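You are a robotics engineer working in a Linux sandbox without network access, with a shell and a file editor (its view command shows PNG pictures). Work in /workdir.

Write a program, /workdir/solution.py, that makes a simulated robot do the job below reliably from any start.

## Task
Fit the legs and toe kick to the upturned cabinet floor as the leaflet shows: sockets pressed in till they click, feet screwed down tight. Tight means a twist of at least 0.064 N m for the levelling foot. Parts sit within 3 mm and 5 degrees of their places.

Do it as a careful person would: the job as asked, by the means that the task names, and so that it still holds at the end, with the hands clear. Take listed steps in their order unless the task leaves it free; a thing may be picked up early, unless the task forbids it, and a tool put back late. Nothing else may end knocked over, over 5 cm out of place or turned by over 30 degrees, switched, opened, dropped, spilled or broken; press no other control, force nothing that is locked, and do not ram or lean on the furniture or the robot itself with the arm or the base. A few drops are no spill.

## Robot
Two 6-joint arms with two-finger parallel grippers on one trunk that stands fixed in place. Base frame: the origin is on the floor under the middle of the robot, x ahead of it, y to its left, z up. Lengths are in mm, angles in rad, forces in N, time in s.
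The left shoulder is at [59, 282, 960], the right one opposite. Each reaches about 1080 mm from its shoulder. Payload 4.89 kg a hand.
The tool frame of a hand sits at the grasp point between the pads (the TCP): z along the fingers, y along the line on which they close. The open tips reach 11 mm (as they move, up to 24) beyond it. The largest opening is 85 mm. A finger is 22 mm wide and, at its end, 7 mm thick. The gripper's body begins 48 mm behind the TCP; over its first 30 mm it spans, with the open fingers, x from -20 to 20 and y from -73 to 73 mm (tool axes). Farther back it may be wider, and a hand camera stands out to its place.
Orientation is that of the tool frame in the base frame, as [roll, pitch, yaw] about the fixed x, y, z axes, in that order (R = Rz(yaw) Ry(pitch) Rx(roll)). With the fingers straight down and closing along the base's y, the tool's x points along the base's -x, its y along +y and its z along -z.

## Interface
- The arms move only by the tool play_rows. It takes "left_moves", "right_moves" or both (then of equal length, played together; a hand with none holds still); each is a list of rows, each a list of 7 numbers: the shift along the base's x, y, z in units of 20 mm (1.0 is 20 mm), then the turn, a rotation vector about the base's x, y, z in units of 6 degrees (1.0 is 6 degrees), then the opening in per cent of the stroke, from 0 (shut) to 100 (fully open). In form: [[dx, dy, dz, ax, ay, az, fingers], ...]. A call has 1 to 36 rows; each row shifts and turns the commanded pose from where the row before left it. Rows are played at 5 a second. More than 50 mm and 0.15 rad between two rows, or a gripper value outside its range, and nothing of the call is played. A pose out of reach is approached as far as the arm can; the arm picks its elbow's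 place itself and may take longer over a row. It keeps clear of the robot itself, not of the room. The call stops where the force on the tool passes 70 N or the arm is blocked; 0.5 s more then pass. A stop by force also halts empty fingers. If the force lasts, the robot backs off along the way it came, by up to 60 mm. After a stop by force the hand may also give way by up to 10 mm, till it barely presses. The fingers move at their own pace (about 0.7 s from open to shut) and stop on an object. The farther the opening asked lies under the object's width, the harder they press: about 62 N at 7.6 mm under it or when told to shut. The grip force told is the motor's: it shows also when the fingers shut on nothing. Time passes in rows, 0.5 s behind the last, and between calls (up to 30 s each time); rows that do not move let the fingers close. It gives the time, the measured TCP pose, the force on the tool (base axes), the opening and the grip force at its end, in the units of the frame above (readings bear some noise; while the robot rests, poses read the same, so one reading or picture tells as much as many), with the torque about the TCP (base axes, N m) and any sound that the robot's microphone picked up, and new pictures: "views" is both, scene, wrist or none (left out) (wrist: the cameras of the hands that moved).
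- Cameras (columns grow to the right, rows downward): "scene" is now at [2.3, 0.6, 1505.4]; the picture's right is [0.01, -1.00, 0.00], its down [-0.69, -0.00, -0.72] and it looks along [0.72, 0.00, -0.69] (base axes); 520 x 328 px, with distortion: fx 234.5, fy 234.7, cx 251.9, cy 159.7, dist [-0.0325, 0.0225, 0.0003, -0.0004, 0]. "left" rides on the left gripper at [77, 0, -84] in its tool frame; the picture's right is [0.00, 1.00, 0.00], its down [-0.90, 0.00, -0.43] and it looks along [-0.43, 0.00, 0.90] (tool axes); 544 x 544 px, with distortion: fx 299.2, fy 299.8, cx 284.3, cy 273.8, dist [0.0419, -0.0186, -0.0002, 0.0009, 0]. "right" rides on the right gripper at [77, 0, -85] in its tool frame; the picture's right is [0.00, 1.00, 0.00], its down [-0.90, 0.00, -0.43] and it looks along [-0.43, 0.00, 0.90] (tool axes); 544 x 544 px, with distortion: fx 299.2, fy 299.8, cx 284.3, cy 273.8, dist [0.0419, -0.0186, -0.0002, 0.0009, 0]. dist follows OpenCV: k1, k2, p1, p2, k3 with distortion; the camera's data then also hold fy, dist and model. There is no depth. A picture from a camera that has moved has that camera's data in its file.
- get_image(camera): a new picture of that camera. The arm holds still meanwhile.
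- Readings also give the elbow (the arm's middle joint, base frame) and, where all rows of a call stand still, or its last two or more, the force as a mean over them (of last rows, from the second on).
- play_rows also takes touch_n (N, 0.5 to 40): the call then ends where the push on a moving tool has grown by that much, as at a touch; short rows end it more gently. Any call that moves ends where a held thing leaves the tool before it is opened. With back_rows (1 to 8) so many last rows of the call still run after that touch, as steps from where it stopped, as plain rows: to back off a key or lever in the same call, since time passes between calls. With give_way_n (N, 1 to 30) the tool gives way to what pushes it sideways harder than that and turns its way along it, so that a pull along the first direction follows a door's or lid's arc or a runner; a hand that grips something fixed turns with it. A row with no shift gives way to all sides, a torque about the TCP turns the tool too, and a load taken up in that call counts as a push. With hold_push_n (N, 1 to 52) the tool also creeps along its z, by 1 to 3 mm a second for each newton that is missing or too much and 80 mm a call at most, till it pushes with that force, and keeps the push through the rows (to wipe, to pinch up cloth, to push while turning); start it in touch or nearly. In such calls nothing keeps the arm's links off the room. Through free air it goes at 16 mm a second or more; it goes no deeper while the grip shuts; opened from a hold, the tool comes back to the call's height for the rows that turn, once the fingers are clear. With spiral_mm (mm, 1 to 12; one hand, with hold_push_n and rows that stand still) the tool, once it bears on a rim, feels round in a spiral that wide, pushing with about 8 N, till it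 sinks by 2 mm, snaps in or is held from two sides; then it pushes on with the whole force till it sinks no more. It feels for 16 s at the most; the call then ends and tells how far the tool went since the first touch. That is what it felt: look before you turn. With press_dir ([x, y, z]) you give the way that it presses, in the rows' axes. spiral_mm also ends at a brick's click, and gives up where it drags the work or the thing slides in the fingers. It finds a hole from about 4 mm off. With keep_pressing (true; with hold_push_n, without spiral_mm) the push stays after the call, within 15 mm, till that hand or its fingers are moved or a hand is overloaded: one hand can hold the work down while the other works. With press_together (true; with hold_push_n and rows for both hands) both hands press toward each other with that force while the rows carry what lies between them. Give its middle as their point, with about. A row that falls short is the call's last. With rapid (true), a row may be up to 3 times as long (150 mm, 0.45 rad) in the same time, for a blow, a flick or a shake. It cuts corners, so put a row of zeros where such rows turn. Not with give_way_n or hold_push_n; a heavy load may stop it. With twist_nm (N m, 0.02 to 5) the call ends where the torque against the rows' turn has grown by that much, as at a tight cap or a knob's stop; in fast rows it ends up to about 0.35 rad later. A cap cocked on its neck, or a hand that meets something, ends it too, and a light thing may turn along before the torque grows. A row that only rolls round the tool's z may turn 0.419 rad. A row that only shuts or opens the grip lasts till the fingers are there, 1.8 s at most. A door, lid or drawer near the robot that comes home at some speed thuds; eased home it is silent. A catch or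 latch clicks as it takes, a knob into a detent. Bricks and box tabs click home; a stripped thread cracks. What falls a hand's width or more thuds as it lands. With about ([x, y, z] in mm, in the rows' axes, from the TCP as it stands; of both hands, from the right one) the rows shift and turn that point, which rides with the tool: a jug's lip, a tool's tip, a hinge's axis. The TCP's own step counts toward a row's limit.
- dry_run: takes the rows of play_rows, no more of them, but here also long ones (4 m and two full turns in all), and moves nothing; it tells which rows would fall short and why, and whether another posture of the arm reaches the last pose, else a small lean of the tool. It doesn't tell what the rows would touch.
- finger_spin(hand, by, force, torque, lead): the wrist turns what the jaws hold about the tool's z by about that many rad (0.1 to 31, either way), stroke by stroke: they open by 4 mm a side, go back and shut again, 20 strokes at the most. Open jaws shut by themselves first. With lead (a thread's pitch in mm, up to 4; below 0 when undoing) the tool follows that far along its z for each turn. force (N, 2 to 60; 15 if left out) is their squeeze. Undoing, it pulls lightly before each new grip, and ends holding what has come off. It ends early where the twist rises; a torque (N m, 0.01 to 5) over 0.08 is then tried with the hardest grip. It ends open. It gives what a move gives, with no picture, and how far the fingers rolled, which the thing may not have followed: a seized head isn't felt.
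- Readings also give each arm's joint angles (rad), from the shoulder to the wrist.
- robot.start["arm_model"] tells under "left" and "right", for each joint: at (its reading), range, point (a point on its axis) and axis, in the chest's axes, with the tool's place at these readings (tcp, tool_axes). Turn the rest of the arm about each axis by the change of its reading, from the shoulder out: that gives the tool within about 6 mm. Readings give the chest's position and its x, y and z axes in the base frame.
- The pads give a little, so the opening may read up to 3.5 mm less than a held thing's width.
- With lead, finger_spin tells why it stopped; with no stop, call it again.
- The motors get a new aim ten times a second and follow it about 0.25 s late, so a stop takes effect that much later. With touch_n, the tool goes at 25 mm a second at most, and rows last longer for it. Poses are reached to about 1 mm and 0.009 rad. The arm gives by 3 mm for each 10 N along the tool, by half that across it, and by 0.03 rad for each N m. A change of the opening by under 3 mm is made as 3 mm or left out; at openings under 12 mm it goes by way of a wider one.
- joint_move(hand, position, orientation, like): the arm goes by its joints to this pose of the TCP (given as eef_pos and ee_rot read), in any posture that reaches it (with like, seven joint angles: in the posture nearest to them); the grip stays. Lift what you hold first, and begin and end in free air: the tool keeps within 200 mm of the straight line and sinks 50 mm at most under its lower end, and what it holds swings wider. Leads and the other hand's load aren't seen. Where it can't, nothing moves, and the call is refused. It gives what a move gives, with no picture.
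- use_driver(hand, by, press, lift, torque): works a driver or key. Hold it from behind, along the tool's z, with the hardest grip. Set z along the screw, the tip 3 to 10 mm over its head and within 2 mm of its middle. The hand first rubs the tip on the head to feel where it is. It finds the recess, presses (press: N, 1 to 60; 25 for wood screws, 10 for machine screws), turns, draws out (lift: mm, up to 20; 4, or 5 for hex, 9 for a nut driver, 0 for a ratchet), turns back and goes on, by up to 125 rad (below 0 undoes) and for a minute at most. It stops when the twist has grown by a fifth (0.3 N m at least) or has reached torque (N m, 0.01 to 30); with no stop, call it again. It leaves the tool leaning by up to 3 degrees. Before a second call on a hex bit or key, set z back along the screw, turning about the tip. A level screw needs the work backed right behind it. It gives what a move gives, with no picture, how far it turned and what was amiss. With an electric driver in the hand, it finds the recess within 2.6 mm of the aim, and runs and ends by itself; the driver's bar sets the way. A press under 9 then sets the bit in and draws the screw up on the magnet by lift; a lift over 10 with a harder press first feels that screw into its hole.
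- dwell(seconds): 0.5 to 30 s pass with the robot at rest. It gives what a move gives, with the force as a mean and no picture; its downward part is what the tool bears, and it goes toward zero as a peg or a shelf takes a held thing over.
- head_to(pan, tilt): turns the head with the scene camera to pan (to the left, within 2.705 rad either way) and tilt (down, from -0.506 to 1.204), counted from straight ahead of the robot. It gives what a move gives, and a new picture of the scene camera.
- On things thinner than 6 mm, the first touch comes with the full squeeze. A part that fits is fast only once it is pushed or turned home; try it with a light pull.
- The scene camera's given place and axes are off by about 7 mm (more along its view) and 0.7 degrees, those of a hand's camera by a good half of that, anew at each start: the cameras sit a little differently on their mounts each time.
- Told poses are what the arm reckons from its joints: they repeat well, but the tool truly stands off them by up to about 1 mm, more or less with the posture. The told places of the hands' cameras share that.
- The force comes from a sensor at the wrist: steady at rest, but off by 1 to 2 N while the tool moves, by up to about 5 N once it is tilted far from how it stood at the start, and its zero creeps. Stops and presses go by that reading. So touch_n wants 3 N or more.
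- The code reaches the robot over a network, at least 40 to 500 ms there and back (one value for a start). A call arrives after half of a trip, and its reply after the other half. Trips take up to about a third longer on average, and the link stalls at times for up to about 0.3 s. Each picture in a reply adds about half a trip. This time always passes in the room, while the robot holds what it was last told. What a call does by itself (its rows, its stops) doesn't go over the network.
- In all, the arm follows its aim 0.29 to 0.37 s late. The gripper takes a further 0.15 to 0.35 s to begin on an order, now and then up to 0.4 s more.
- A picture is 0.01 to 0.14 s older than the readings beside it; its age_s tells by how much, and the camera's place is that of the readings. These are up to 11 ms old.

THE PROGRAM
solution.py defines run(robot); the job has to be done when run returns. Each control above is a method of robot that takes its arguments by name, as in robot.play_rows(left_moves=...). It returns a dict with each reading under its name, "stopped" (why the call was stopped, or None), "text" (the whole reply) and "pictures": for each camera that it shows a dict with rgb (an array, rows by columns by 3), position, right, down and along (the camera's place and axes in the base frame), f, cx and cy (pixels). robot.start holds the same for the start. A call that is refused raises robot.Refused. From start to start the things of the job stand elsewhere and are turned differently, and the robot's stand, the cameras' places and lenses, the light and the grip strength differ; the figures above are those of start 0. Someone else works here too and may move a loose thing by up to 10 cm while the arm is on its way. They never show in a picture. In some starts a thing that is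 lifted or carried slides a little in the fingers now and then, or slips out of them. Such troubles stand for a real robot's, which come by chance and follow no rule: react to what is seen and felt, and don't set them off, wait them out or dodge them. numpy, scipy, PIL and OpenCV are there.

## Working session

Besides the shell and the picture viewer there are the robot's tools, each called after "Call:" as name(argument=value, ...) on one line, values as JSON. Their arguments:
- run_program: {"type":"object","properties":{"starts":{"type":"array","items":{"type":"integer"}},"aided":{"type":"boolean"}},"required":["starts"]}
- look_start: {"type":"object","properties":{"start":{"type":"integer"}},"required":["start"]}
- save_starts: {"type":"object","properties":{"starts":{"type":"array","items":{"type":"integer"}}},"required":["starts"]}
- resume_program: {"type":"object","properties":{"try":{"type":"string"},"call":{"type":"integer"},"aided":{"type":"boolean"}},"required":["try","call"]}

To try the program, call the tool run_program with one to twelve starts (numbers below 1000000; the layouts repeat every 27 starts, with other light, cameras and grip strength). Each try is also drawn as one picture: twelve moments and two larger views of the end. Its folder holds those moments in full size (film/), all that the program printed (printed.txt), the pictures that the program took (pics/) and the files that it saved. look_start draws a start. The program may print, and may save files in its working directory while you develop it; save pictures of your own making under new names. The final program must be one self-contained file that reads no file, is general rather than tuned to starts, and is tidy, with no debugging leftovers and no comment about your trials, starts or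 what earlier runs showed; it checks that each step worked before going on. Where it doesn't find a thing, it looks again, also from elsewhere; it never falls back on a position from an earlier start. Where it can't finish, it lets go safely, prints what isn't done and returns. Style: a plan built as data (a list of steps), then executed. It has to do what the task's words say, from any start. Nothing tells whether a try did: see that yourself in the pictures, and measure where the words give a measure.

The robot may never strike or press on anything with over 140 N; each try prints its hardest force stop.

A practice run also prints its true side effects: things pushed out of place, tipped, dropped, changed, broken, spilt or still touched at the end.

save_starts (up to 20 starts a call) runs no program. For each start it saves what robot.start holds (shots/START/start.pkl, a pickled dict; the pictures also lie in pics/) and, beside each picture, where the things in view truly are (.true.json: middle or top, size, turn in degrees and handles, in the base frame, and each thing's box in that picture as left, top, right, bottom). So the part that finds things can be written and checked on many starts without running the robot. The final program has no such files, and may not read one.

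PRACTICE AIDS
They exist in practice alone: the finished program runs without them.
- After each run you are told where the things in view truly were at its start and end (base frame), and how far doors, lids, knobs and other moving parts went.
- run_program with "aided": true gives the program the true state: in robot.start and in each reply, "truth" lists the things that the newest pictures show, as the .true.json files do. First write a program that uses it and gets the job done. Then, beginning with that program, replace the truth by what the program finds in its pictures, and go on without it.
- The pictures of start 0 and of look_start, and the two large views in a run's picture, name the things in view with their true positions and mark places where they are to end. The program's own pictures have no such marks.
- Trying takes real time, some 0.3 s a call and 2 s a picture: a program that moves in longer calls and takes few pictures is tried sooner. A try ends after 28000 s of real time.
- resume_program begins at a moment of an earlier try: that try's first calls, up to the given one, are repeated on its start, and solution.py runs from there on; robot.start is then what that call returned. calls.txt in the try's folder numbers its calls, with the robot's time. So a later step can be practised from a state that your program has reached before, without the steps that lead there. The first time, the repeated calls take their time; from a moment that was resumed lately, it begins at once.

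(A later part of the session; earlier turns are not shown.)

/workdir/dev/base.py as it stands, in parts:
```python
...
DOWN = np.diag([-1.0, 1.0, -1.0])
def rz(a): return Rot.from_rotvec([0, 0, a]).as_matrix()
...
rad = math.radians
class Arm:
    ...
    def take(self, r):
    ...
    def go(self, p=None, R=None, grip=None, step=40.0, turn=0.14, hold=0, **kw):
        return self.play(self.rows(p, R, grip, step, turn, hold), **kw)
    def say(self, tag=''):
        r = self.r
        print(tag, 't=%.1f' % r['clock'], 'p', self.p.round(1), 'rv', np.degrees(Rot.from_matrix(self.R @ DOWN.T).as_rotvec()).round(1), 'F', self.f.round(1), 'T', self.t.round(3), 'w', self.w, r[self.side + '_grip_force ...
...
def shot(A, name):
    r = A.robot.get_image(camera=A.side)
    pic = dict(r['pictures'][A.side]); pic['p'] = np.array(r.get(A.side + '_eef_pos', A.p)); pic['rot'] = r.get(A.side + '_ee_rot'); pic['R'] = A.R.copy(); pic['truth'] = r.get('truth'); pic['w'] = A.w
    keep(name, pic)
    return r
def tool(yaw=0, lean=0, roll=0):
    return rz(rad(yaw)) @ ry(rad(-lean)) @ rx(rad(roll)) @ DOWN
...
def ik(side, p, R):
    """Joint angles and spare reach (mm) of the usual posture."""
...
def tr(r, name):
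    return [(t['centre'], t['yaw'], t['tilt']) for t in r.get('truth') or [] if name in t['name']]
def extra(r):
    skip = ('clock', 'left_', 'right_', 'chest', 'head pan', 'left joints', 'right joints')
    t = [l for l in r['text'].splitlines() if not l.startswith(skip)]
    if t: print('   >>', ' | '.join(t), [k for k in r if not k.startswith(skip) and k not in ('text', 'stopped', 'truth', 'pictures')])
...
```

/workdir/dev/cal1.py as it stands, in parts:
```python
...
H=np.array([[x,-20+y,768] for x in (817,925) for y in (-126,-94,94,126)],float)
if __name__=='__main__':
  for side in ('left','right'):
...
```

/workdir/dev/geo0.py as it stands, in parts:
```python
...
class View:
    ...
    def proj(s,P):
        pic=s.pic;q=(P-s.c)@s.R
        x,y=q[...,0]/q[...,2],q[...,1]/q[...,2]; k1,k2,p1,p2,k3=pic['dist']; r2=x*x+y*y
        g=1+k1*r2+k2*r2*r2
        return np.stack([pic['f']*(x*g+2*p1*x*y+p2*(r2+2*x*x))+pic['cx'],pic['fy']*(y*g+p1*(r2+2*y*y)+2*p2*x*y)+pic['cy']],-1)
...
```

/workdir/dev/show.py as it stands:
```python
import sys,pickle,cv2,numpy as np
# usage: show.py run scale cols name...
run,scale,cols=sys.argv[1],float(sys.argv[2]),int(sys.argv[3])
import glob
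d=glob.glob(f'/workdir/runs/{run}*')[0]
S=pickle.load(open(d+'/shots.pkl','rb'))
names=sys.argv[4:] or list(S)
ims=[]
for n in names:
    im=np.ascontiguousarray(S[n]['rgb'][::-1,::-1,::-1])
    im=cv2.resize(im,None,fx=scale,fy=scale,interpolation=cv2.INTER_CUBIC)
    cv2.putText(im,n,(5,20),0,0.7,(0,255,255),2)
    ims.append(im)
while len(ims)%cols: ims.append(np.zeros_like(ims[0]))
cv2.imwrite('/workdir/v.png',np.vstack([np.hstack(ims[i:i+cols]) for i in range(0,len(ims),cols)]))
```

Call:
run_program(starts=[0], aided=true)

```text
start 0: the program ran to its end; ended at 74 s after 44 calls; force stops 0; side effects: none; picture: runs/006_start0/film.png
truly, at the start (base frame, mm): toe kick board middle [825.0, 381.0, 801.0], turned 180.0 degrees; cabinet leg middle [851.0, -424.0, 793.0], turned 47.0 degrees; cabinet leg middle [880.0, -340.0, 793.0], turned -90.0 degrees; cabinet leg middle [787.0, -392.0, 793.0], turned -100.0 degrees; cabinet leg middle [993.0, -330.0, 793.0], turned 96.0 degrees; toe kick clip middle [905.0, 221.0, 766.0], turned -52.0 degrees; toe kick clip middle [923.0, 300.0, 766.0], turned -90.0 degrees; leg socket middle [710.0, 205.0, 770.0], turned -90.0 degrees; levelling foot middle [658.0, -243.0, 768.0], turned 33.0 degrees; leg socket middle [710.0, 300.0, 770.0], turned -90.0 degrees; levelling foot middle [668.0, -401.0, 768.0], turned -179.0 degrees; leg socket middle [800.0, 205.0, 770.0], turned -90.0 degrees; levelling foot middle [807.0, -273.0, 768.0], turned -12.0 degrees; leg socket middle [789.0, 317.0, 770.0], turned -157.0 degrees; levelling foot middle [988.0, -419.0, 768.0], turned 2.0 degrees; cabinet floor panel middle [825.0, -20.0, 759.0], turned -90.0 degrees
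truly, at the end (base frame, mm): toe kick board middle [825.0, 381.0, 801.0], turned 180.0 degrees; cabinet leg middle [851.0, -424.0, 793.0], turned 47.0 degrees; cabinet leg middle [880.0, -340.0, 793.0], turned -90.0 degrees; cabinet leg middle [787.0, -392.0, 793.0], turned -100.0 degrees; cabinet leg middle [993.0, -330.0, 793.0], turned 96.0 degrees; toe kick clip middle [905.0, 221.0, 766.0], turned -52.0 degrees; toe kick clip middle [923.0, 300.0, 766.0], turned -90.0 degrees; leg socket middle [805.0, 56.0, 778.0], turned -86.0 degrees; levelling foot middle [658.0, -243.0, 768.0], turned 33.0 degrees; leg socket middle [710.0, 300.0, 770.0], turned -90.0 degrees; levelling foot middle [668.0, -401.0, 768.0], turned -179.0 degrees; leg socket middle [800.0, 205.0, 770.0], turned -90.0 degrees; levelling foot middle [807.0, -273.0, 768.0], turned -12.0 degrees; leg socket middle [789.0, 317.0, 770.0], turned -157.0 degrees; levelling foot middle [988.0, -419.0, 768.0], turned 2.0 degrees; leg parts board middle [825.0, -20.0, 756.0], turned -90.0 degrees
.0, 770.0], -90.0, 0), ([789.0, 317.0, 770.0], -157.0, 0)]
touch t=45.5 p [805.2  84.8 807.7] rv [ 0.1 -0.  -0.2] F [ 0.4 -0.5 -0.6] T [ 0.03 -0.06  0.07] w 36.0 60.5 stopped in row 6 (left hand): the force on the tool changed by as much as was asked; the commanded pose now lies on the row's line, as far along as the tool got {}
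   >> stopped in row 6 (left hand): the force on the tool changed by as much as was asked; the commanded pose now lies on the row's line, as far along as the tool got ['stopped in row 6 (left hand)']
rest t=47.0 p [805.2  84.8 807.8] rv [ 0.1 -0.  -0.2] F [ 0.1 -0.2 -1.6] T [ 0.01 -0.04  0.08] w 36.0 60.9 None {}
push10 t=49.3 p [805.2  84.8 805.9] rv [ 0.  -0.  -0.1] F [-3.3 -1.3 10.5] T [0.01 0.02 0.14] w 36.0 60.4 None {}
push20 t=51.5 p [805.3  84.6 804.9] rv [ 0.  -0.  -0.1] F [-5.8 -0.1 19.4] T [-0.01  0.13  0.13] w 36.0 61.2 None {}
push30 t=53.6 p [805.2  84.4 799.7] rv [ 0.  -0.2 -0.2] F [-10.7   1.7  29.8] T [-0.09 -0.49  0.18] w 36.0 60.0 None {'heard': 'snap'}
   >> heard: snap ['heard']
push40 t=55.8 p [805.3  84.4 799.6] rv [-0.1 -0.3 -0.2] F [-12.    2.2  38.8] T [-0.03 -0.08  0.14] w 36.0 60.6 None {}
push50 t=58.0 p [805.4  84.4 799.5] rv [-0.2 -0.3 -0.2] F [-16.7   4.   49.7] T [-0.02  0.15  0.13] w 36.0 61.1 None {}
[([805.0, 85.0, 777.0], -90.0, 0), ([710.0, 300.0, 770.0], -90.0, 0), ([800.0, 205.0, 770.0], -90.0, 0), ([789.0, 317.0, 770.0], -157.0, 0)]
rest t=60.0 p [805.5  84.4 799.5] rv [-0.2 -0.3 -0.2] F [-14.3   3.2  47.8] T [-0.08  0.    0.15] w 36.0 61.1 None {}
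pull t=61.1 p [805.6  84.4 799.6] rv [-0.2 -0.2 -0.1] F [-1.2  0.4  1.1] T [-0.12 -0.19 -0.05] w 36.0 60.8 stopped in row 2 (left hand): the force on the tool changed by as much as was asked; the commanded pose now lies on the row's line, as far along as the tool got {}
   >> stopped in row 2 (left hand): the force on the tool changed by as much as was asked; the commanded pose now lies on the row's line, as far along as the tool got ['stopped in row 2 (left hand)']
open t=63.3 p [805.5  84.4 799.6] rv [-0.2 -0.2 -0.1] F [-0.5 -0.2  0. ] T [ 0.02 -0.06  0.03] w 60.0 0.1 None {}
[([805.0, 85.0, 778.0], -90.0, 0), ([710.0, 300.0, 770.0], -90.0, 0), ([800.0, 205.0, 770.0], -90.0, 0), ([789.0, 317.0, 770.0], -157.0, 0)]
beside t=68.7 p [740.5 141.4 782. ] rv [-0.2 -0.   0. ] F [-1.2  5.6  7.8] T [ 0.02 -0.07  0.05] w 0.0 48.2 None {}
pushed t=71.7 p [739.8 109.8 774.2] rv [-0.1  0.2 -0. ] F [-1.3  4.3  1. ] T [ 0.03 -0.06  0.04] w 0.0 48.8 None {}
[]
```

```bash
cd /workdir && head -12 runs/006_start0/printed.txt | cut -c1-250; python3 dev/show.py 006 1.0 3 side0 side1 side3 side4 held over
```

```text
at t=3.6 p [710.3 205.4 790.6] rv [ 0. -0. -0.] F [-0.1 -0.1  0.4] T [ 0.01 -0.05  0.03] w 59.2 0.1 None {}
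grip t=5.6 p [710.3 205.4 790.5] rv [-0.1  0.  -0. ] F [-0.5 -0.5  0.4] T [ 0.07 -0.07  0.02] w 38.8 55.7 None {}
lift t=7.4 p [710.1 204.5 860. ] rv [ 0. -0. -0.] F [-0.3 -0.1 -0.7] T [ 0.   -0.06  0.01] w 36.0 50.7 None {}
[([710.0, 205.0, 838.0], -90.0, 0), ([710.0, 300.0, 770.0], -90.0, 0), ([800.0, 205.0, 770.0], -90.0, 0), ([789.0, 317.0, 770.0], -157.0, 0)]
side0 t=18.8 p [ 648.7 -125.3 1223.7] rv [ 50.9 -50.7  79.4] F [-4.3  0.2  0.3] T [-0.1  -0.29 -0.53] w 85.2 0.1 None {}
side1 t=20.8 p [ 650.5   -7.  1130.9] rv [ 50.3 -50.2  79.3] F [-4.3  0.2  1. ] T [-0.18 -0.31 -0.52] w 85.2 0.0 None {}
side3 t=26.1 p [ 649.9 -126.1 1224. ] rv [ 50.7 -50.9  79.4] F [-4.3  0.8  0.7] T [-0.18 -0.28 -0.53] w 85.2 0.1 None {}
side4 t=30.3 p [ 649.8  -27.2 1130.3] rv [ 50.6 -50.7  79.4] F [-4.3  0.7  1.2] T [-0.24 -0.3  -0.52] w 85.2 0.0 None {}
over t=43.5 p [805.   85.2 812.4] rv [ 0.1 -0.  -0.3] F [-0.4 -0.8  0.4] T [ 0.11 -0.06  0.02] w 36.0 60.5 None {}
[([805.0, 85.0, 790.0], -90.0, 0), ([710.0, 300.0, 770.0], -90.0, 0), ([800.0, 205.0, 770.0], -90.0, 0), ([789.0, 317.0, 770.0], -157.0, 0)]
touch t=45.5 p [805.2  84.8 807.7] rv [ 0.1 -0.  -0.2] F [ 0.4 -0.5 -0.6] T [ 0.03 -0.06  0.07] w 36.0 60.5 stopped in row 6 (left hand): the force on the tool changed by as much as was asked; the commanded pose now lies on the row's line, as far alo
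   >> stopped in row 6 (left hand): the force on the tool changed by as much as was asked; the commanded pose now lies on the row's line, as far along as the tool got ['stopped in row 6 (left hand)']
```

View /workdir/v.png

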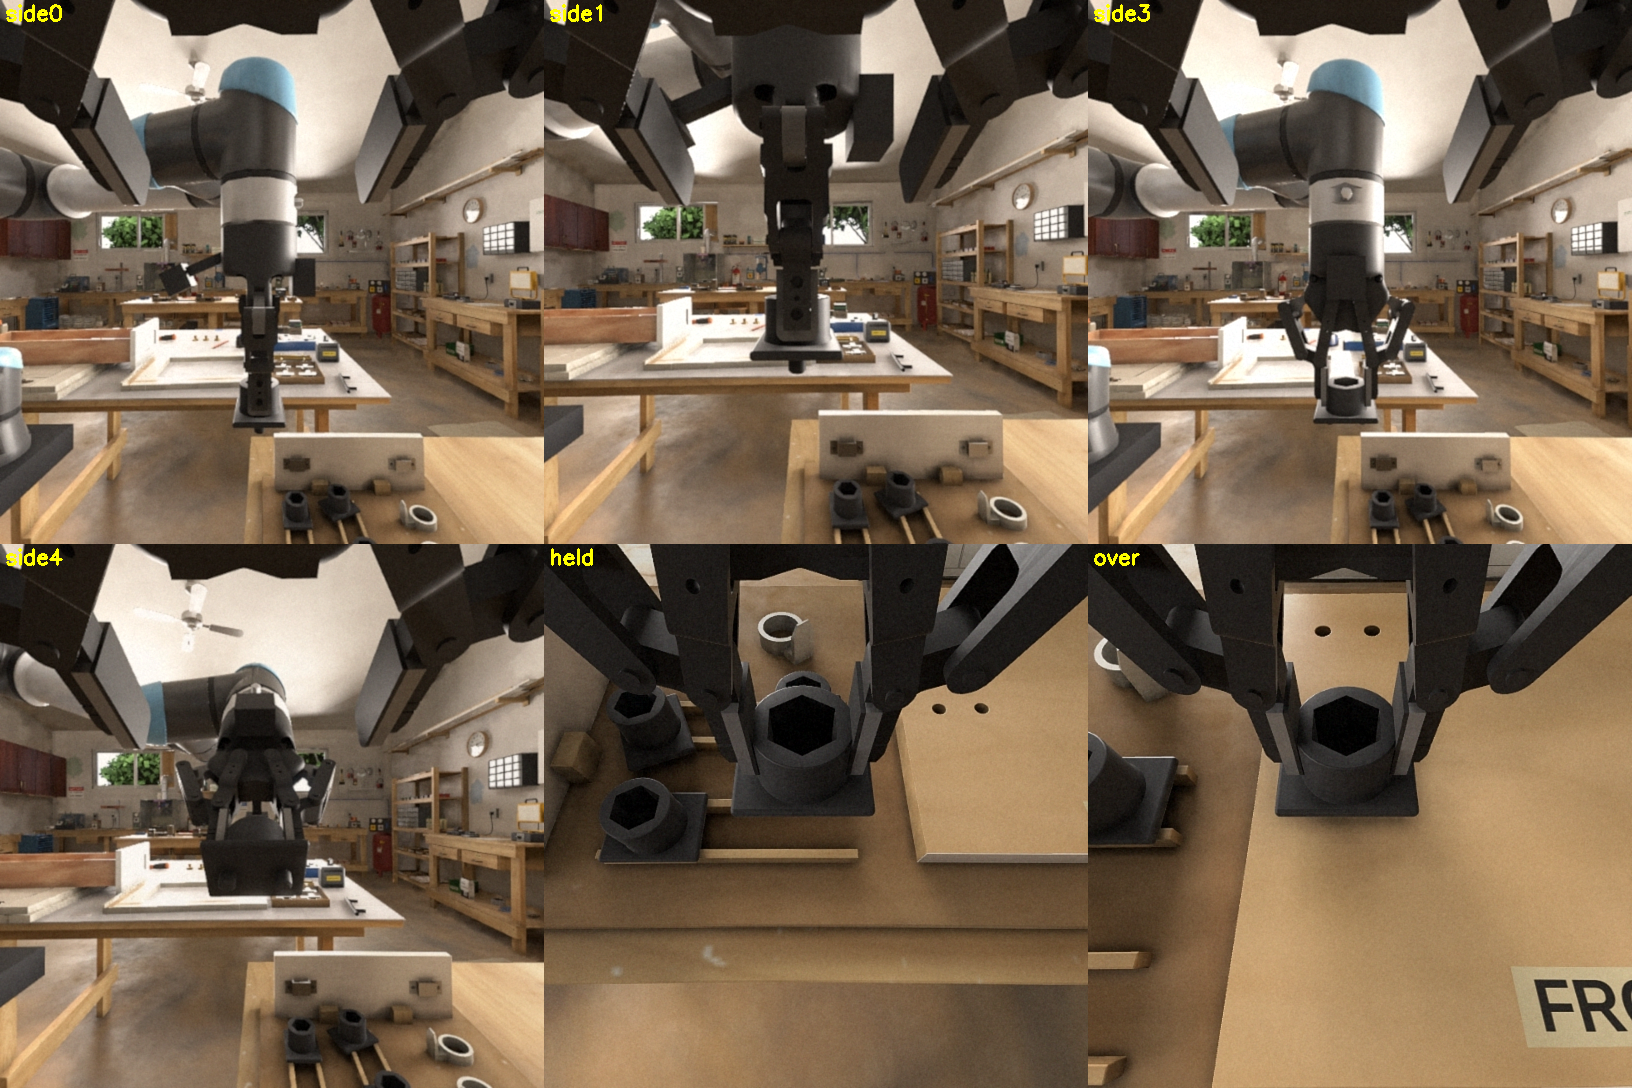

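```bash
cd /workdir/dev && cat > fit2.py <<'E'
from geo0 import *
S=pickle.load(open('../runs/006_start0/shots.pkl','rb')); S4=pickle.load(open('../runs/004_start0/shots.pkl','rb'))
dl=np.r_[-0.94,-0.01,0.83,np.radians([.23,.35,-.07])]; dr=np.r_[-2.95,-3.66,-3.65,np.radians([.45,.28,.65])]
def ortho(v,o,ex,ey,xr,yr,k,gam=0.6,grid=20):
    X,Y=np.meshgrid(np.arange(xr[0],xr[1],1/k),np.arange(yr[0],yr[1],1/k))
    uv=v.proj(np.array(o)+X[...,None]*np.array(ex)+Y[...,None]*np.array(ey)).astype(np.float32)
    im=cv2.remap((255*(v.pic['rgb'][...,::-1]/255.)**gam).astype(np.uint8),uv[...,0],uv[...,1],cv2.INTER_CUBIC)
    for x in range(-400,400,grid):
        if xr[0]<x<xr[1]: cv2.line(im,(int((x-xr[0])*k),0),(int((x-xr[0])*k),im.shape[0]),(0,255,0) if x==0 else (255,200,0),1); cv2.putText(im,str(x),(int((x-xr[0])*k)+1,12),0,0.35,(0,0,255))
        if yr[0]<x<yr[1]: cv2.line(im,(0,int((x-yr[0])*k)),(im.shape[1],int((x-yr[0])*k)),(0,255,0) if x==0 else (255,200,0),1); cv2.putText(im,str(x),(0,int((x-yr[0])*k)-2),0,0.35,(0,0,255))
    return im
if __name__=='__main__':
    a=ortho(View(S['side0'],dr),[650,60,1080],[-1,0,0],[0,0,-1],(-80,110),(-310,50),2.2)
    b=ortho(View(S['side3'],dr),[650,60,1080],[1,0,0],[0,0,-1],(-90,90),(-310,50),2.2)
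    c=ortho(View(S4['board1'],dl),[720,369,750],[1,0,0],[0,0,-1],(-50,40),(-80,-14),6,0.8,10)
    d=ortho(View(S4['board2'],dl),[930,369,750],[1,0,0],[0,0,-1],(-50,40),(-80,-14),6,0.8,10)
    cv2.imwrite('../v.png',np.hstack([a,b,np.vstack([c,d])]))
E
python3 fit2.py
```

```text
(no output)
```

View /workdir/v.png

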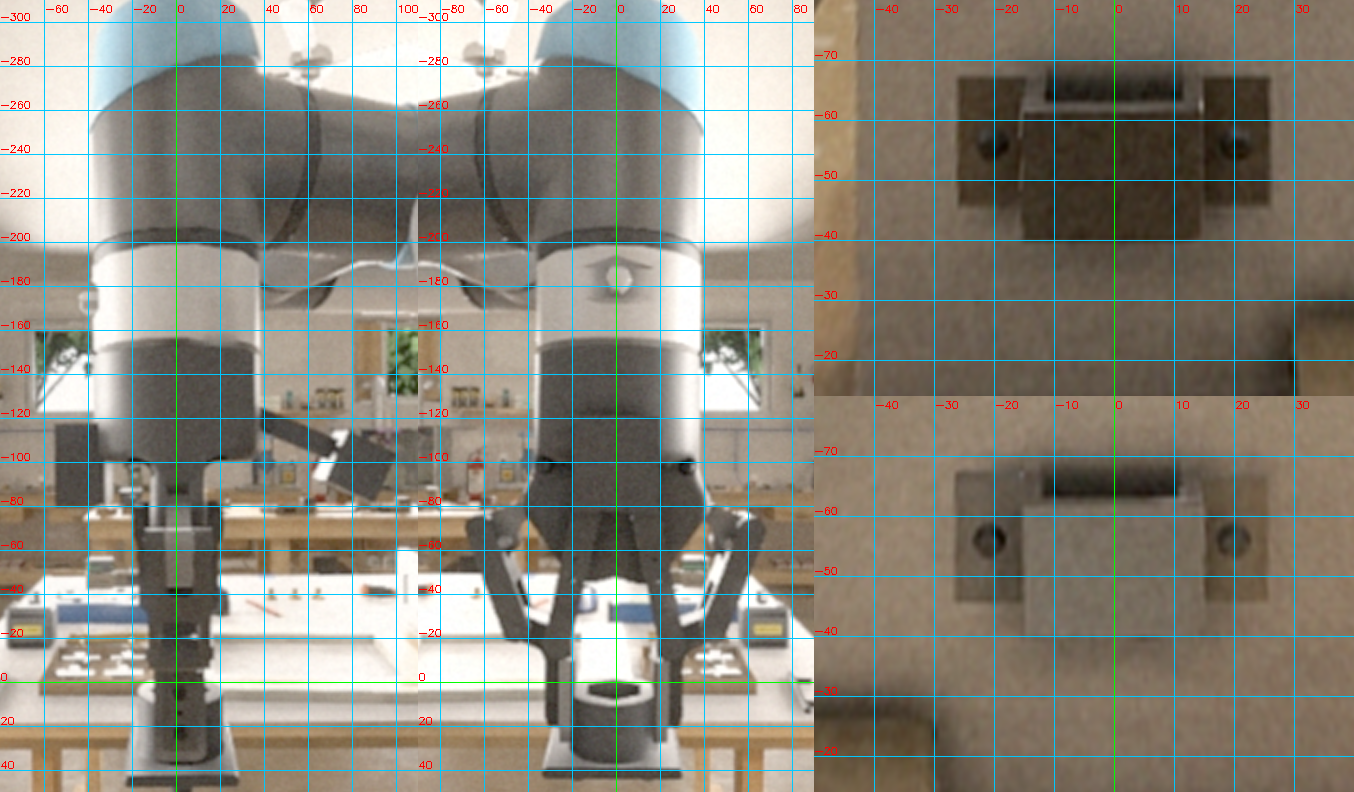

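```bash
cd /workdir && cat >> dev/base.py <<'E'
def carry(A, p, R=None, z=930):
    A.go([A.p[0], A.p[1], max(z, A.p[2])])
    A.go([p[0], p[1], max(z, p[2])], R)
    A.go([p[0], p[1], p[2] + 15]); A.go(p, step=10, hold=2)
def pick(A, p, R, opening):
    A.grip = opening
    carry(A, p, R); A.go(grip=0, hold=5); A.say('grip')
def near(r, name, xy):
    return [t for t in tr(r, name) if np.hypot(t[0][0] - xy[0], t[0][1] - xy[1]) < 30]
def press(A, f, d=(0, 0, -1), hold=8, **kw):
    r = A.go(hold=hold, hold_push_n=f, press_dir=list(d), **kw); A.say('push%d' % f); extra(r); return r
def ease(A):
    A.go(A.p - A.f * -0.3); A.say('eased')
E
cat > dev/e4.py <<'E'
def run(robot):
    L, Rr = Arm(robot, 'left'), Arm(robot, 'right')
    for src, dst, R in (([710, 205], [805, 85], DOWN), ([710, 300], [805, -125], tool(-30, 12))):
        pick(L, [*src, 793], R, 70)
        carry(L, [*dst, 816]); print(near(shot(L, 'over%d' % dst[1]), 'socket', dst))
        press(L, 45, spiral_mm=4); ease(L)
        L.go(grip=70, hold=2); L.go(L.p + [0, 0, 60]); print(near(shot(L, 'after'), 'socket', dst))
    carry(L, [650, 300, 1000], DOWN)
    for src, yaw, dst in (([787, -392], -100, [805, -125]), ([880, -340], -90, [805, 85])):
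        pick(Rr, [*src, 815], tool(yaw + 90), 60)
        carry(Rr, [*dst, 867], DOWN); print(near(shot(Rr, 'leg%d' % dst[1]), 'leg', dst))
        r = Rr.go(Rr.p - [0, 0, 25], step=3, touch_n=4); Rr.say('touch')
        press(Rr, 8, spiral_mm=3); press(Rr, 20); press(Rr, 35); ease(Rr)
        Rr.go(grip=60, hold=2); Rr.go(Rr.p + [0, 0, 60]); print(near(shot(Rr, 'legin%d' % dst[1]), 'leg', dst))
    carry(Rr, [650, -300, 1000], DOWN)
    for src, yaw, dst, R in (([930, 300], -90, [805, 85], DOWN), ([905 + 5.5 * .79, 221 + 7 * .62], -52, [805, -125], tool(-20, 15))):
        pick(L, [*src, 776], rz(rad(yaw + 90)) @ R, 70)
        carry(L, [*dst, 895], R, 950); print(near(shot(L, 'clip%d' % dst[1]), 'clip', dst))
        r = L.go(L.p - [0, 0, 75], step=4, touch_n=4); L.say('touch')
        press(L, 8, spiral_mm=3); press(L, 20); ease(L)
        L.go(grip=70, hold=2); L.go(L.p + [0, 0, 90]); print(near(shot(L, 'clipon%d' % dst[1]), 'clip', dst))
    carry(L, [650, 300, 1000], DOWN)
    pick(Rr, [807, -273, 788], DOWN, 80)
    dst = [805, -125]
    carry(Rr, [*dst, 908], DOWN, 950); print(near(shot(Rr, 'foot'), 'foot', dst))
    r = Rr.go(Rr.p - [0, 0, 25], step=2, touch_n=4); Rr.say('touch'); print(near(shot(Rr, 'foot1'), 'foot', dst))
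    press(Rr, 6); print(near(shot(Rr, 'foot2'), 'foot', dst))
    for i in range(3):
        r = Rr.take(robot.finger_spin(hand='right', by=12, force=20, torque=0.2, lead=3)); Rr.say('spin'); extra(r)
        print(near(shot(Rr, 'spun%d' % i), 'foot', dst))
E
cat dev/base.py dev/e4.py > solution.py
```

```text
(no output)
```

Call:
run_program(starts=[0], aided=true)

```text
start 0: the program ran to its end; ended at 394 s after 132 calls; force stops 0; side effects: none; picture: runs/007_start0/film.png
truly, at the start (base frame, mm): toe kick board middle [825.0, 381.0, 801.0], turned 180.0 degrees; cabinet leg middle [851.0, -424.0, 793.0], turned 47.0 degrees; cabinet leg middle [880.0, -340.0, 793.0], turned -90.0 degrees; cabinet leg middle [787.0, -392.0, 793.0], turned -100.0 degrees; cabinet leg middle [993.0, -330.0, 793.0], turned 96.0 degrees; toe kick clip middle [905.0, 221.0, 766.0], turned -52.0 degrees; toe kick clip middle [923.0, 300.0, 766.0], turned -90.0 degrees; leg socket middle [710.0, 205.0, 770.0], turned -90.0 degrees; levelling foot middle [658.0, -243.0, 768.0], turned 33.0 degrees; leg socket middle [710.0, 300.0, 770.0], turned -90.0 degrees; levelling foot middle [668.0, -401.0, 768.0], turned -179.0 degrees; leg socket middle [800.0, 205.0, 770.0], turned -90.0 degrees; levelling foot middle [807.0, -273.0, 768.0], turned -12.0 degrees; leg socket middle [789.0, 317.0, 770.0], turned -157.0 degrees; levelling foot middle [988.0, -419.0, 768.0], turned 2.0 degrees; cabinet floor panel middle [825.0, -20.0, 759.0], turned -90.0 degrees
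truly, at the end (base frame, mm): toe kick board middle [825.0, 381.0, 801.0], turned 180.0 degrees; cabinet leg middle [851.0, -424.0, 793.0], turned 47.0 degrees; cabinet leg middle [856.0, 78.0, 821.0], turned -104.0 degrees; cabinet leg middle [803.0, -125.0, 821.0], turned -108.0 degrees; cabinet leg middle [993.0, -330.0, 793.0], turned 96.0 degrees; toe kick clip middle [796.0, -123.0, 815.0], turned -110.0 degrees; toe kick clip middle [850.0, 79.0, 815.0], turned -100.0 degrees; leg socket middle [856.0, 78.0, 778.0], turned -105.0 degrees; levelling foot middle [658.0, -243.0, 768.0], turned 33.0 degrees; leg socket middle [803.0, -125.0, 778.0], turned -105.0 degrees; levelling foot middle [668.0, -401.0, 768.0], turned -179.0 degrees; leg socket middle [800.0, 205.0, 770.0], turned -90.0 degrees; levelling foot middle [803.0, -125.0, 866.0], turned -30.0 degrees; leg socket middle [789.0, 318.0, 770.0], turned -157.0 degrees; levelling foot middle [988.0, -419.0, 768.0], turned 2.0 degrees; cabinet floor panel middle [849.0, -29.0, 759.0], turned -105.0 degrees
7.0, 815.0], -89.0, 0)]
grip t=215.2 p [909.5 225.5 775.5] rv [  2.8 -14.6  18. ] F [-0.6  0.3 -0.6] T [-0.04 -0.09  0.01] w 41.2 61.2 None {}
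[([799.0, -125.0, 886.0], -90.0, 1)]
touch t=225.2 p [ 804.8 -124.8  872.4] rv [ -2.7 -14.8 -19.9] F [-0.7  0.3 -0.9] T [-0.05 -0.13  0.04] w 41.2 61.0 stopped in row 8 (left hand): the force on the tool changed by as much as was asked; the commanded pose now lies on the row's line, as far along as the tool got {}
push8 t=245.6 p [ 803.9 -123.6  823.6] rv [ -3.2 -15.2 -20.1] F [-4.9 -4.9  9.5] T [ 0.06 -0.06  0.13] w 40.8 58.1 None {}
   >> the left tool went since the first touch: [-0.6, 1.4, -1.0] ['the left tool went since the first touch']
push20 t=248.2 p [ 804.1 -123.6  823.5] rv [ -3.  -15.5 -19.4] F [-5.7 -3.9 20.8] T [-0.01  0.13  0.02] w 40.8 58.7 None {}
eased t=249.2 p [ 803.9 -123.7  823.5] rv [ -2.9 -15.6 -19.5] F [ 0.8 -3.4  8.9] T [-0.14 -0.22  0.08] w 40.8 58.8 None {}
[([798.0, -124.0, 815.0], -93.0, 0)]
grip t=268.9 p [ 806.3 -272.8  788.5] rv [ 0.   0.1 -0. ] F [0.  0.7 1. ] T [-0.09  0.02  0.01] w 48.8 60.5 None {}
[([806.0, -125.0, 888.0], -12.0, 0)]
touch t=277.9 p [ 804.7 -124.5  895.2] rv [-0.1 -0.1  0. ] F [-0.9  0.   1.1] T [-0.04  0.04  0.01] w 48.8 60.9 stopped in row 10 (right hand): the force on the tool changed by as much as was asked; the commanded pose now lies on the row's line, as far along as the tool got {}
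[([805.0, -125.0, 875.0], -12.0, 0)]
push6 t=280.7 p [ 804.9 -124.5  895.2] rv [-0.1 -0.1  0. ] F [-1.7  0.1  6.6] T [-0.11  0.15  0.02] w 48.8 60.4 None {}
[([805.0, -125.0, 875.0], -12.0, 0)]
spin t=336.8 p [ 804.5 -125.1  893.9] rv [ 0.2 -0.8 32.7] F [-0.4  0.6  0.2] T [-0.09 -0.05  0.01] w 71.2 0.1 None {}
   >> fingers rolled: 12.008 | strokes: 6 ['fingers rolled', 'strokes']
[([805.0, -125.0, 869.0], 22.0, 0)]
spin t=379.5 p [ 803.  -125.5  892.3] rv [ 0.1 -1.3 30. ] F [-0.9  0.4 -0.4] T [-0.08 -0.13  0.01] w 71.6 0.1 the twist at the wrist rose to the torque asked for {}
   >> fingers rolled: 7.103 | strokes: 5 | stopped: the twist at the wrist rose to the torque asked for ['fingers rolled', 'strokes']
[([804.0, -126.0, 866.0], -28.0, 0)]
spin t=393.6 p [ 802.6 -125.1  892.8] rv [ 0.2 -1.3 24.5] F [ 0.4  0.8 -0.3] T [-0.12  0.06  0.  ] w 71.2 0.1 the twist at the wrist rose to the torque asked for {}
   >> fingers rolled: 0.017 | strokes: 2 | stopped: the twist at the wrist rose to the torque asked for ['fingers rolled', 'strokes']
[([803.0, -125.0, 866.0], -30.0, 0)]
```

```bash
cd /workdir; cut -c1-420 runs/007_start0/printed.txt | sed 's/the force on the tool changed.*got/TOUCH/'
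```

```text
grip t=8.8 p [709.7 204.2 793.3] rv [-0.1  0.  -0. ] F [-0.2  0.1  0.4] T [-0.02 -0.02  0.02] w 36.0 59.5 None {}
[([806.0, 85.0, 793.0], -90.0, 0)]
push45 t=34.8 p [804.7  85.8 804.8] rv [-0.3 -0.1  0.5] F [-3.3  1.1  6.5] T [-0.14 -0.02 -0.37] w 36.0 60.6 None {}
   >> the left tool went since the first touch: [-0.4, 0.9, -2.9] ['the left tool went since the first touch']
eased t=35.8 p [804.7  85.7 804.8] rv [-0.2 -0.1  0.2] F [-1.5  0.6  3.2] T [-0.15 -0.01 -0.06] w 36.0 60.7 None {}
[([805.0, 86.0, 782.0], -90.0, 0)]
grip t=48.6 p [710.1 300.2 792.8] rv [ -3.  -11.7 -29.9] F [-0.6 -0.2 -0.2] T [ 0.03 -0.11  0.04] w 41.6 60.5 None {}
[([805.0, -126.0, 793.0], -90.0, 0)]
push45 t=63.5 p [ 803.4 -126.5  799. ] rv [ -3.1 -12.3 -29.9] F [-3.8 -0.2  0.9] T [-0.25 -0.18  0.02] w 41.6 60.5 stopped in row 9 (left hand): it sank and bears again, or is held from two sides; the commanded pose is now the measured one {'heard': 'snap'}
   >> the left tool went since the first touch: [-1.7, -1.2, -10.8] | heard: snap | stopped in row 9 (left hand): it sank and bears again, or is held from two sides; the commanded pose is now the measured one ['the left tool went since the first touch', 'heard', 'stopped in row 9 (left hand)']
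eased t=64.5 p [ 803.4 -126.5  799. ] rv [ -3.1 -12.3 -29.9] F [-1.  -0.7  0.6] T [0.13 0.01 0.1 ] w 41.6 60.2 None {}
[([804.0, -126.0, 778.0], -90.0, 0)]
grip t=85.4 p [ 787.2 -391.8  815.5] rv [-0.1 -0.2 -9.8] F [-0.2  0.5  0.8] T [-0.05 -0.05  0.01] w 32.0 62.2 None {}
[([805.0, -125.0, 844.0], -91.0, 0), ([804.0, -126.0, 778.0], -90.0, 0)]
touch t=93.6 p [ 805.1 -124.9  860.6] rv [ 0.   0.1 -0.2] F [-1.1 -0.6  0. ] T [ 0.01 -0.05  0.01] w 32.0 61.5 stopped in row 5 (right hand): TOUCH {}
push8 t=97.1 p [ 803.9 -125.6  844. ] rv [-0.3 -0.2 -0.3] F [-0.4  0.1  1.3] T [-0.03 -0.08  0.02] w 32.0 61.8 stopped in row 9 (right hand): it sank and bears again, or is held from two sides; the commanded pose is now the measured one {}
   >> the right tool went since the first touch: [-1.1, -0.3, -16.0] | stopped in row 9 (right hand): it sank and bears again, or is held from two sides; the commanded pose is now the measured one ['the right tool went since the first touch', 'stopped in row 9 (right hand)']
push20 t=99.8 p [ 804.1 -125.6  843.9] rv [-0.2 -0.2 -0.2] F [-4.  -2.2 19.5] T [0.08 0.2  0.05] w 32.0 61.7 None {}
push35 t=102.3 p [ 804.3 -125.5  843.8] rv [-0.2 -0.4 -0.2] F [-8.6 -3.7 34.5] T [-0.1   0.31  0.04] w 32.0 61.6 None {}
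eased t=103.3 p [ 803.7 -125.8  843.9] rv [-0.1 -0.7 -0.3] F [ 4.3  1.8 14. ] T [0.   0.   0.01] w 32.0 62.2 None {}
[([803.0, -126.0, 821.0], -91.0, 0), ([804.0, -126.0, 778.0], -90.0, 0)]
grip t=116.1 p [ 879.8 -340.   814.6] rv [ 0.  -0.1  0.2] F [0.  0.6 0.4] T [-0.1  -0.02  0.01] w 32.0 61.7 None {}
[([805.0, 85.0, 845.0], -91.0, 0), ([805.0, 84.0, 782.0], -90.0, 0)]
touch t=126.7 p [805.   84.9 847.8] rv [-0.2 -0.1 -0.3] F [-1.3  0.5  0.7] T [-0.12 -0.15  0.02] w 32.0 61.7 stopped in row 9 (right hand): TOUCH {}
push8 t=144.1 p [806.1  85.9 846.7] rv [-0.6  0.3 -0.2] F [-3.1 -4.2  7.8] T [-0.47  0.29  0.04] w 32.0 61.6 None {}
   >> the right tool went since the first touch: [1.2, 1.0, -0.7] ['the right tool went since the first touch']
push20 t=146.7 p [806.1  85.8 846.6] rv [-0.6  0.1 -0.3] F [-3.4 -4.3 19.4] T [-0.56  0.35  0.02] w 32.0 61.7 None {}
push35 t=149.3 p [806.1  85.5 842.8] rv [-0.3 -0.1 -0.3] F [ -8.7 -10.7  35.1] T [-0.41  0.37  0.02] w 32.0 62.4 None {'heard': 'snap'}
   >> heard: snap ['heard']
eased t=150.3 p [805.7  85.3 843. ] rv [-0.1 -0.5 -0.3] F [ 3.3  0.1 15. ] T [-0.02 -0.01  0.03] w 32.0 61.7 None {}
[([806.0, 85.0, 821.0], -91.0, 0), ([806.0, 85.0, 778.0], -91.0, 0)]
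grip t=169.9 p [930.1 300.1 775.6] rv [-0.1 -0.1 -0.2] F [ 0.2 -0.3  0.8] T [0.03 0.03 0.03] w 42.0 60.8 None {}
[([798.0, 85.0, 885.0], -89.0, 0)]
touch t=181.7 p [805.4  84.8 824. ] rv [0.1 0.2 0.4] F [-0.3  0.   0.7] T [ 0.   -0.06  0.01] w 42.0 60.9 stopped in row 19 (left hand): TOUCH {}
push8 t=199.1 p [806.6  87.  823.8] rv [0.1 0.2 0.1] F [-7.1 -2.6  9. ] T [0.06 0.06 0.08] w 42.0 60.1 None {}
   >> the left tool went since the first touch: [1.3, 2.1, -0.3] ['the left tool went since the first touch']
push20 t=201.7 p [807.   86.7 823.8] rv [0.1 0.2 0.1] F [-10.4   0.1  21. ] T [0.   0.27 0.06] w 42.0 60.8 None {}
eased t=202.7 p [806.1  86.9 823.8] rv [ 0.1 -0.1  0.1] F [ 0.5 -1.6  7.2] T [-0.08  0.    0.  ] w 42.0 60.3 None {}
[([799.0, 87.0, 815.0], -89.0, 0)]
grip t=215.2 p [909.5 225.5 775.5] rv [  2.8 -14.6  18. ] F [-0.6  0.3 -0.6] T [-0.04 -0.09  0.01] w 41.2 61.2 None {}
[([799.0, -125.0, 886.0], -90.0, 1)]
touch t=225.2 p [ 804.8 -124.8  872.4] rv [ -2.7 -14.8 -19.9] F [-0.7  0.3 -0.9] T [-0.05 -0.13  0.04] w 41.2 61.0 stopped in row 8 (left hand): TOUCH {}
push8 t=245.6 p [ 803.9 -123.6  823.6] rv [ -3.2 -15.2 -20.1] F [-4.9 -4.9  9.5] T [ 0.06 -0.06  0.13] w 40.8 58.1 None {}
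   >> the left tool went since the first touch: [-0.6, 1.4, -1.0] ['the left tool went since the first touch']
push20 t=248.2 p [ 804.1 -123.6  823.5] rv [ -3.  -15.5 -19.4] F [-5.7 -3.9 20.8] T [-0.01  0.13  0.02] w 40.8 58.7 None {}
eased t=249.2 p [ 803.9 -123.7  823.5] rv [ -2.9 -15.6 -19.5] F [ 0.8 -3.4  8.9] T [-0.14 -0.22  0.08] w 40.8 58.8 None {}
[([798.0, -124.0, 815.0], -93.0, 0)]
grip t=268.9 p [ 806.3 -272.8  788.5] rv [ 0.   0.1 -0. ] F [0.  0.7 1. ] T [-0.09  0.02  0.01] w 48.8 60.5 None {}
[([806.0, -125.0, 888.0], -12.0, 0)]
touch t=277.9 p [ 804.7 -124.5  895.2] rv [-0.1 -0.1  0. ] F [-0.9  0.   1.1] T [-0.04  0.04  0.01] w 48.8 60.9 stopped in row 10 (right hand): TOUCH {}
[([805.0, -125.0, 875.0], -12.0, 0)]
push6 t=280.7 p [ 804.9 -124.5  895.2] rv [-0.1 -0.1  0. ] F [-1.7  0.1  6.6] T [-0.11  0.15  0.02] w 48.8 60.4 None {}
[([805.0, -125.0, 875.0], -12.0, 0)]
spin t=336.8 p [ 804.5 -125.1  893.9] rv [ 0.2 -0.8 32.7] F [-0.4  0.6  0.2] T [-0.09 -0.05  0.01] w 71.2 0.1 None {}
   >> fingers rolled: 12.008 | strokes: 6 ['fingers rolled', 'strokes']
[([805.0, -125.0, 869.0], 22.0, 0)]
spin t=379.5 p [ 803.  -125.5  892.3] rv [ 0.1 -1.3 30. ] F [-0.9  0.4 -0.4] T [-0.08 -0.13  0.01] w 71.6 0.1 the twist at the wrist rose to the torque asked for {}
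   >> fingers rolled: 7.103 | strokes: 5 | stopped: the twist at the wrist rose to the torque asked for ['fingers rolled', 'strokes']
[([804.0, -126.0, 866.0], -28.0, 0)]
spin t=393.6 p [ 802.6 -125.1  892.8] rv [ 0.2 -1.3 24.5] F [ 0.4  0.8 -0.3] T [-0.12  0.06  0.  ] w 71.2 0.1 the twist at the wrist rose to the torque asked for {}
   >> fingers rolled: 0.017 | strokes: 2 | stopped: the twist at the wrist rose to the torque asked for ['fingers rolled', 'strokes']
[([803.0, -125.0, 866.0], -30.0, 0)]
```

```bash
cd /workdir
cat > dev/e5.py <<'E'
def reachable(A, p, yaw, lean=0):
    while lean < 45 and ik(A.side, np.array(p, float), tool(yaw, lean))[1] < 12: lean += 5
    return tool(yaw, lean)
def run(robot):
    L, Rr = Arm(robot, 'left'), Arm(robot, 'right')
    things = {}
    def snap(A, name):
        r = shot(A, name)
        for t in r['truth']: things[(t['name'], tuple(t['centre']))] = t
    for A, sg in ((L, 1), (Rr, -1)):
        for i, yaw in enumerate((0, -90, 90)):
            A.go([780, sg * 70, 950], tool(sg * yaw), step=48, turn=0.14 if i == 0 else 0.4, hold=1); snap(A, A.side + 'cal%d' % i)
        for i, (x, y, lean) in enumerate(((690, 250, 0), (690, 450, 0), (920, 440, 15), (910, 240, 15))):
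            A.go([x, sg * y, 960], tool(0, lean), step=48, hold=1); snap(A, A.side + 'sur%d' % i)
        kinds = ('leg socket', 'toe kick clip') if sg > 0 else ('cabinet leg', 'levelling foot')
        todo = [t for t in things.values() if t['name'] in kinds]
        todo.sort(key=lambda t: -(t['tilt'] + 20 * (t['centre'][2] < 762) + 3 * ('clip' in t['name'])))
        for i, t in enumerate(sorted(todo[:4 if sg > 0 else 2], key=lambda t: -t['centre'][0])):
            x, y, z = t['centre']
            R = reachable(A, [x - 20, y, 885], 0)
            p = np.array([x, y, z]) - R[:, 2] * (885 - z) / -R[2, 2]
            A.go(p, R, step=48, hold=1); snap(A, A.side + 'near%d' % i)
        A.go([600, sg * 380, 980], DOWN, step=48)
    pickle.dump(list(things.values()), open('things.pkl', 'wb'))
E
cat dev/base.py dev/e5.py > solution.py
```

```text
(no output)
```

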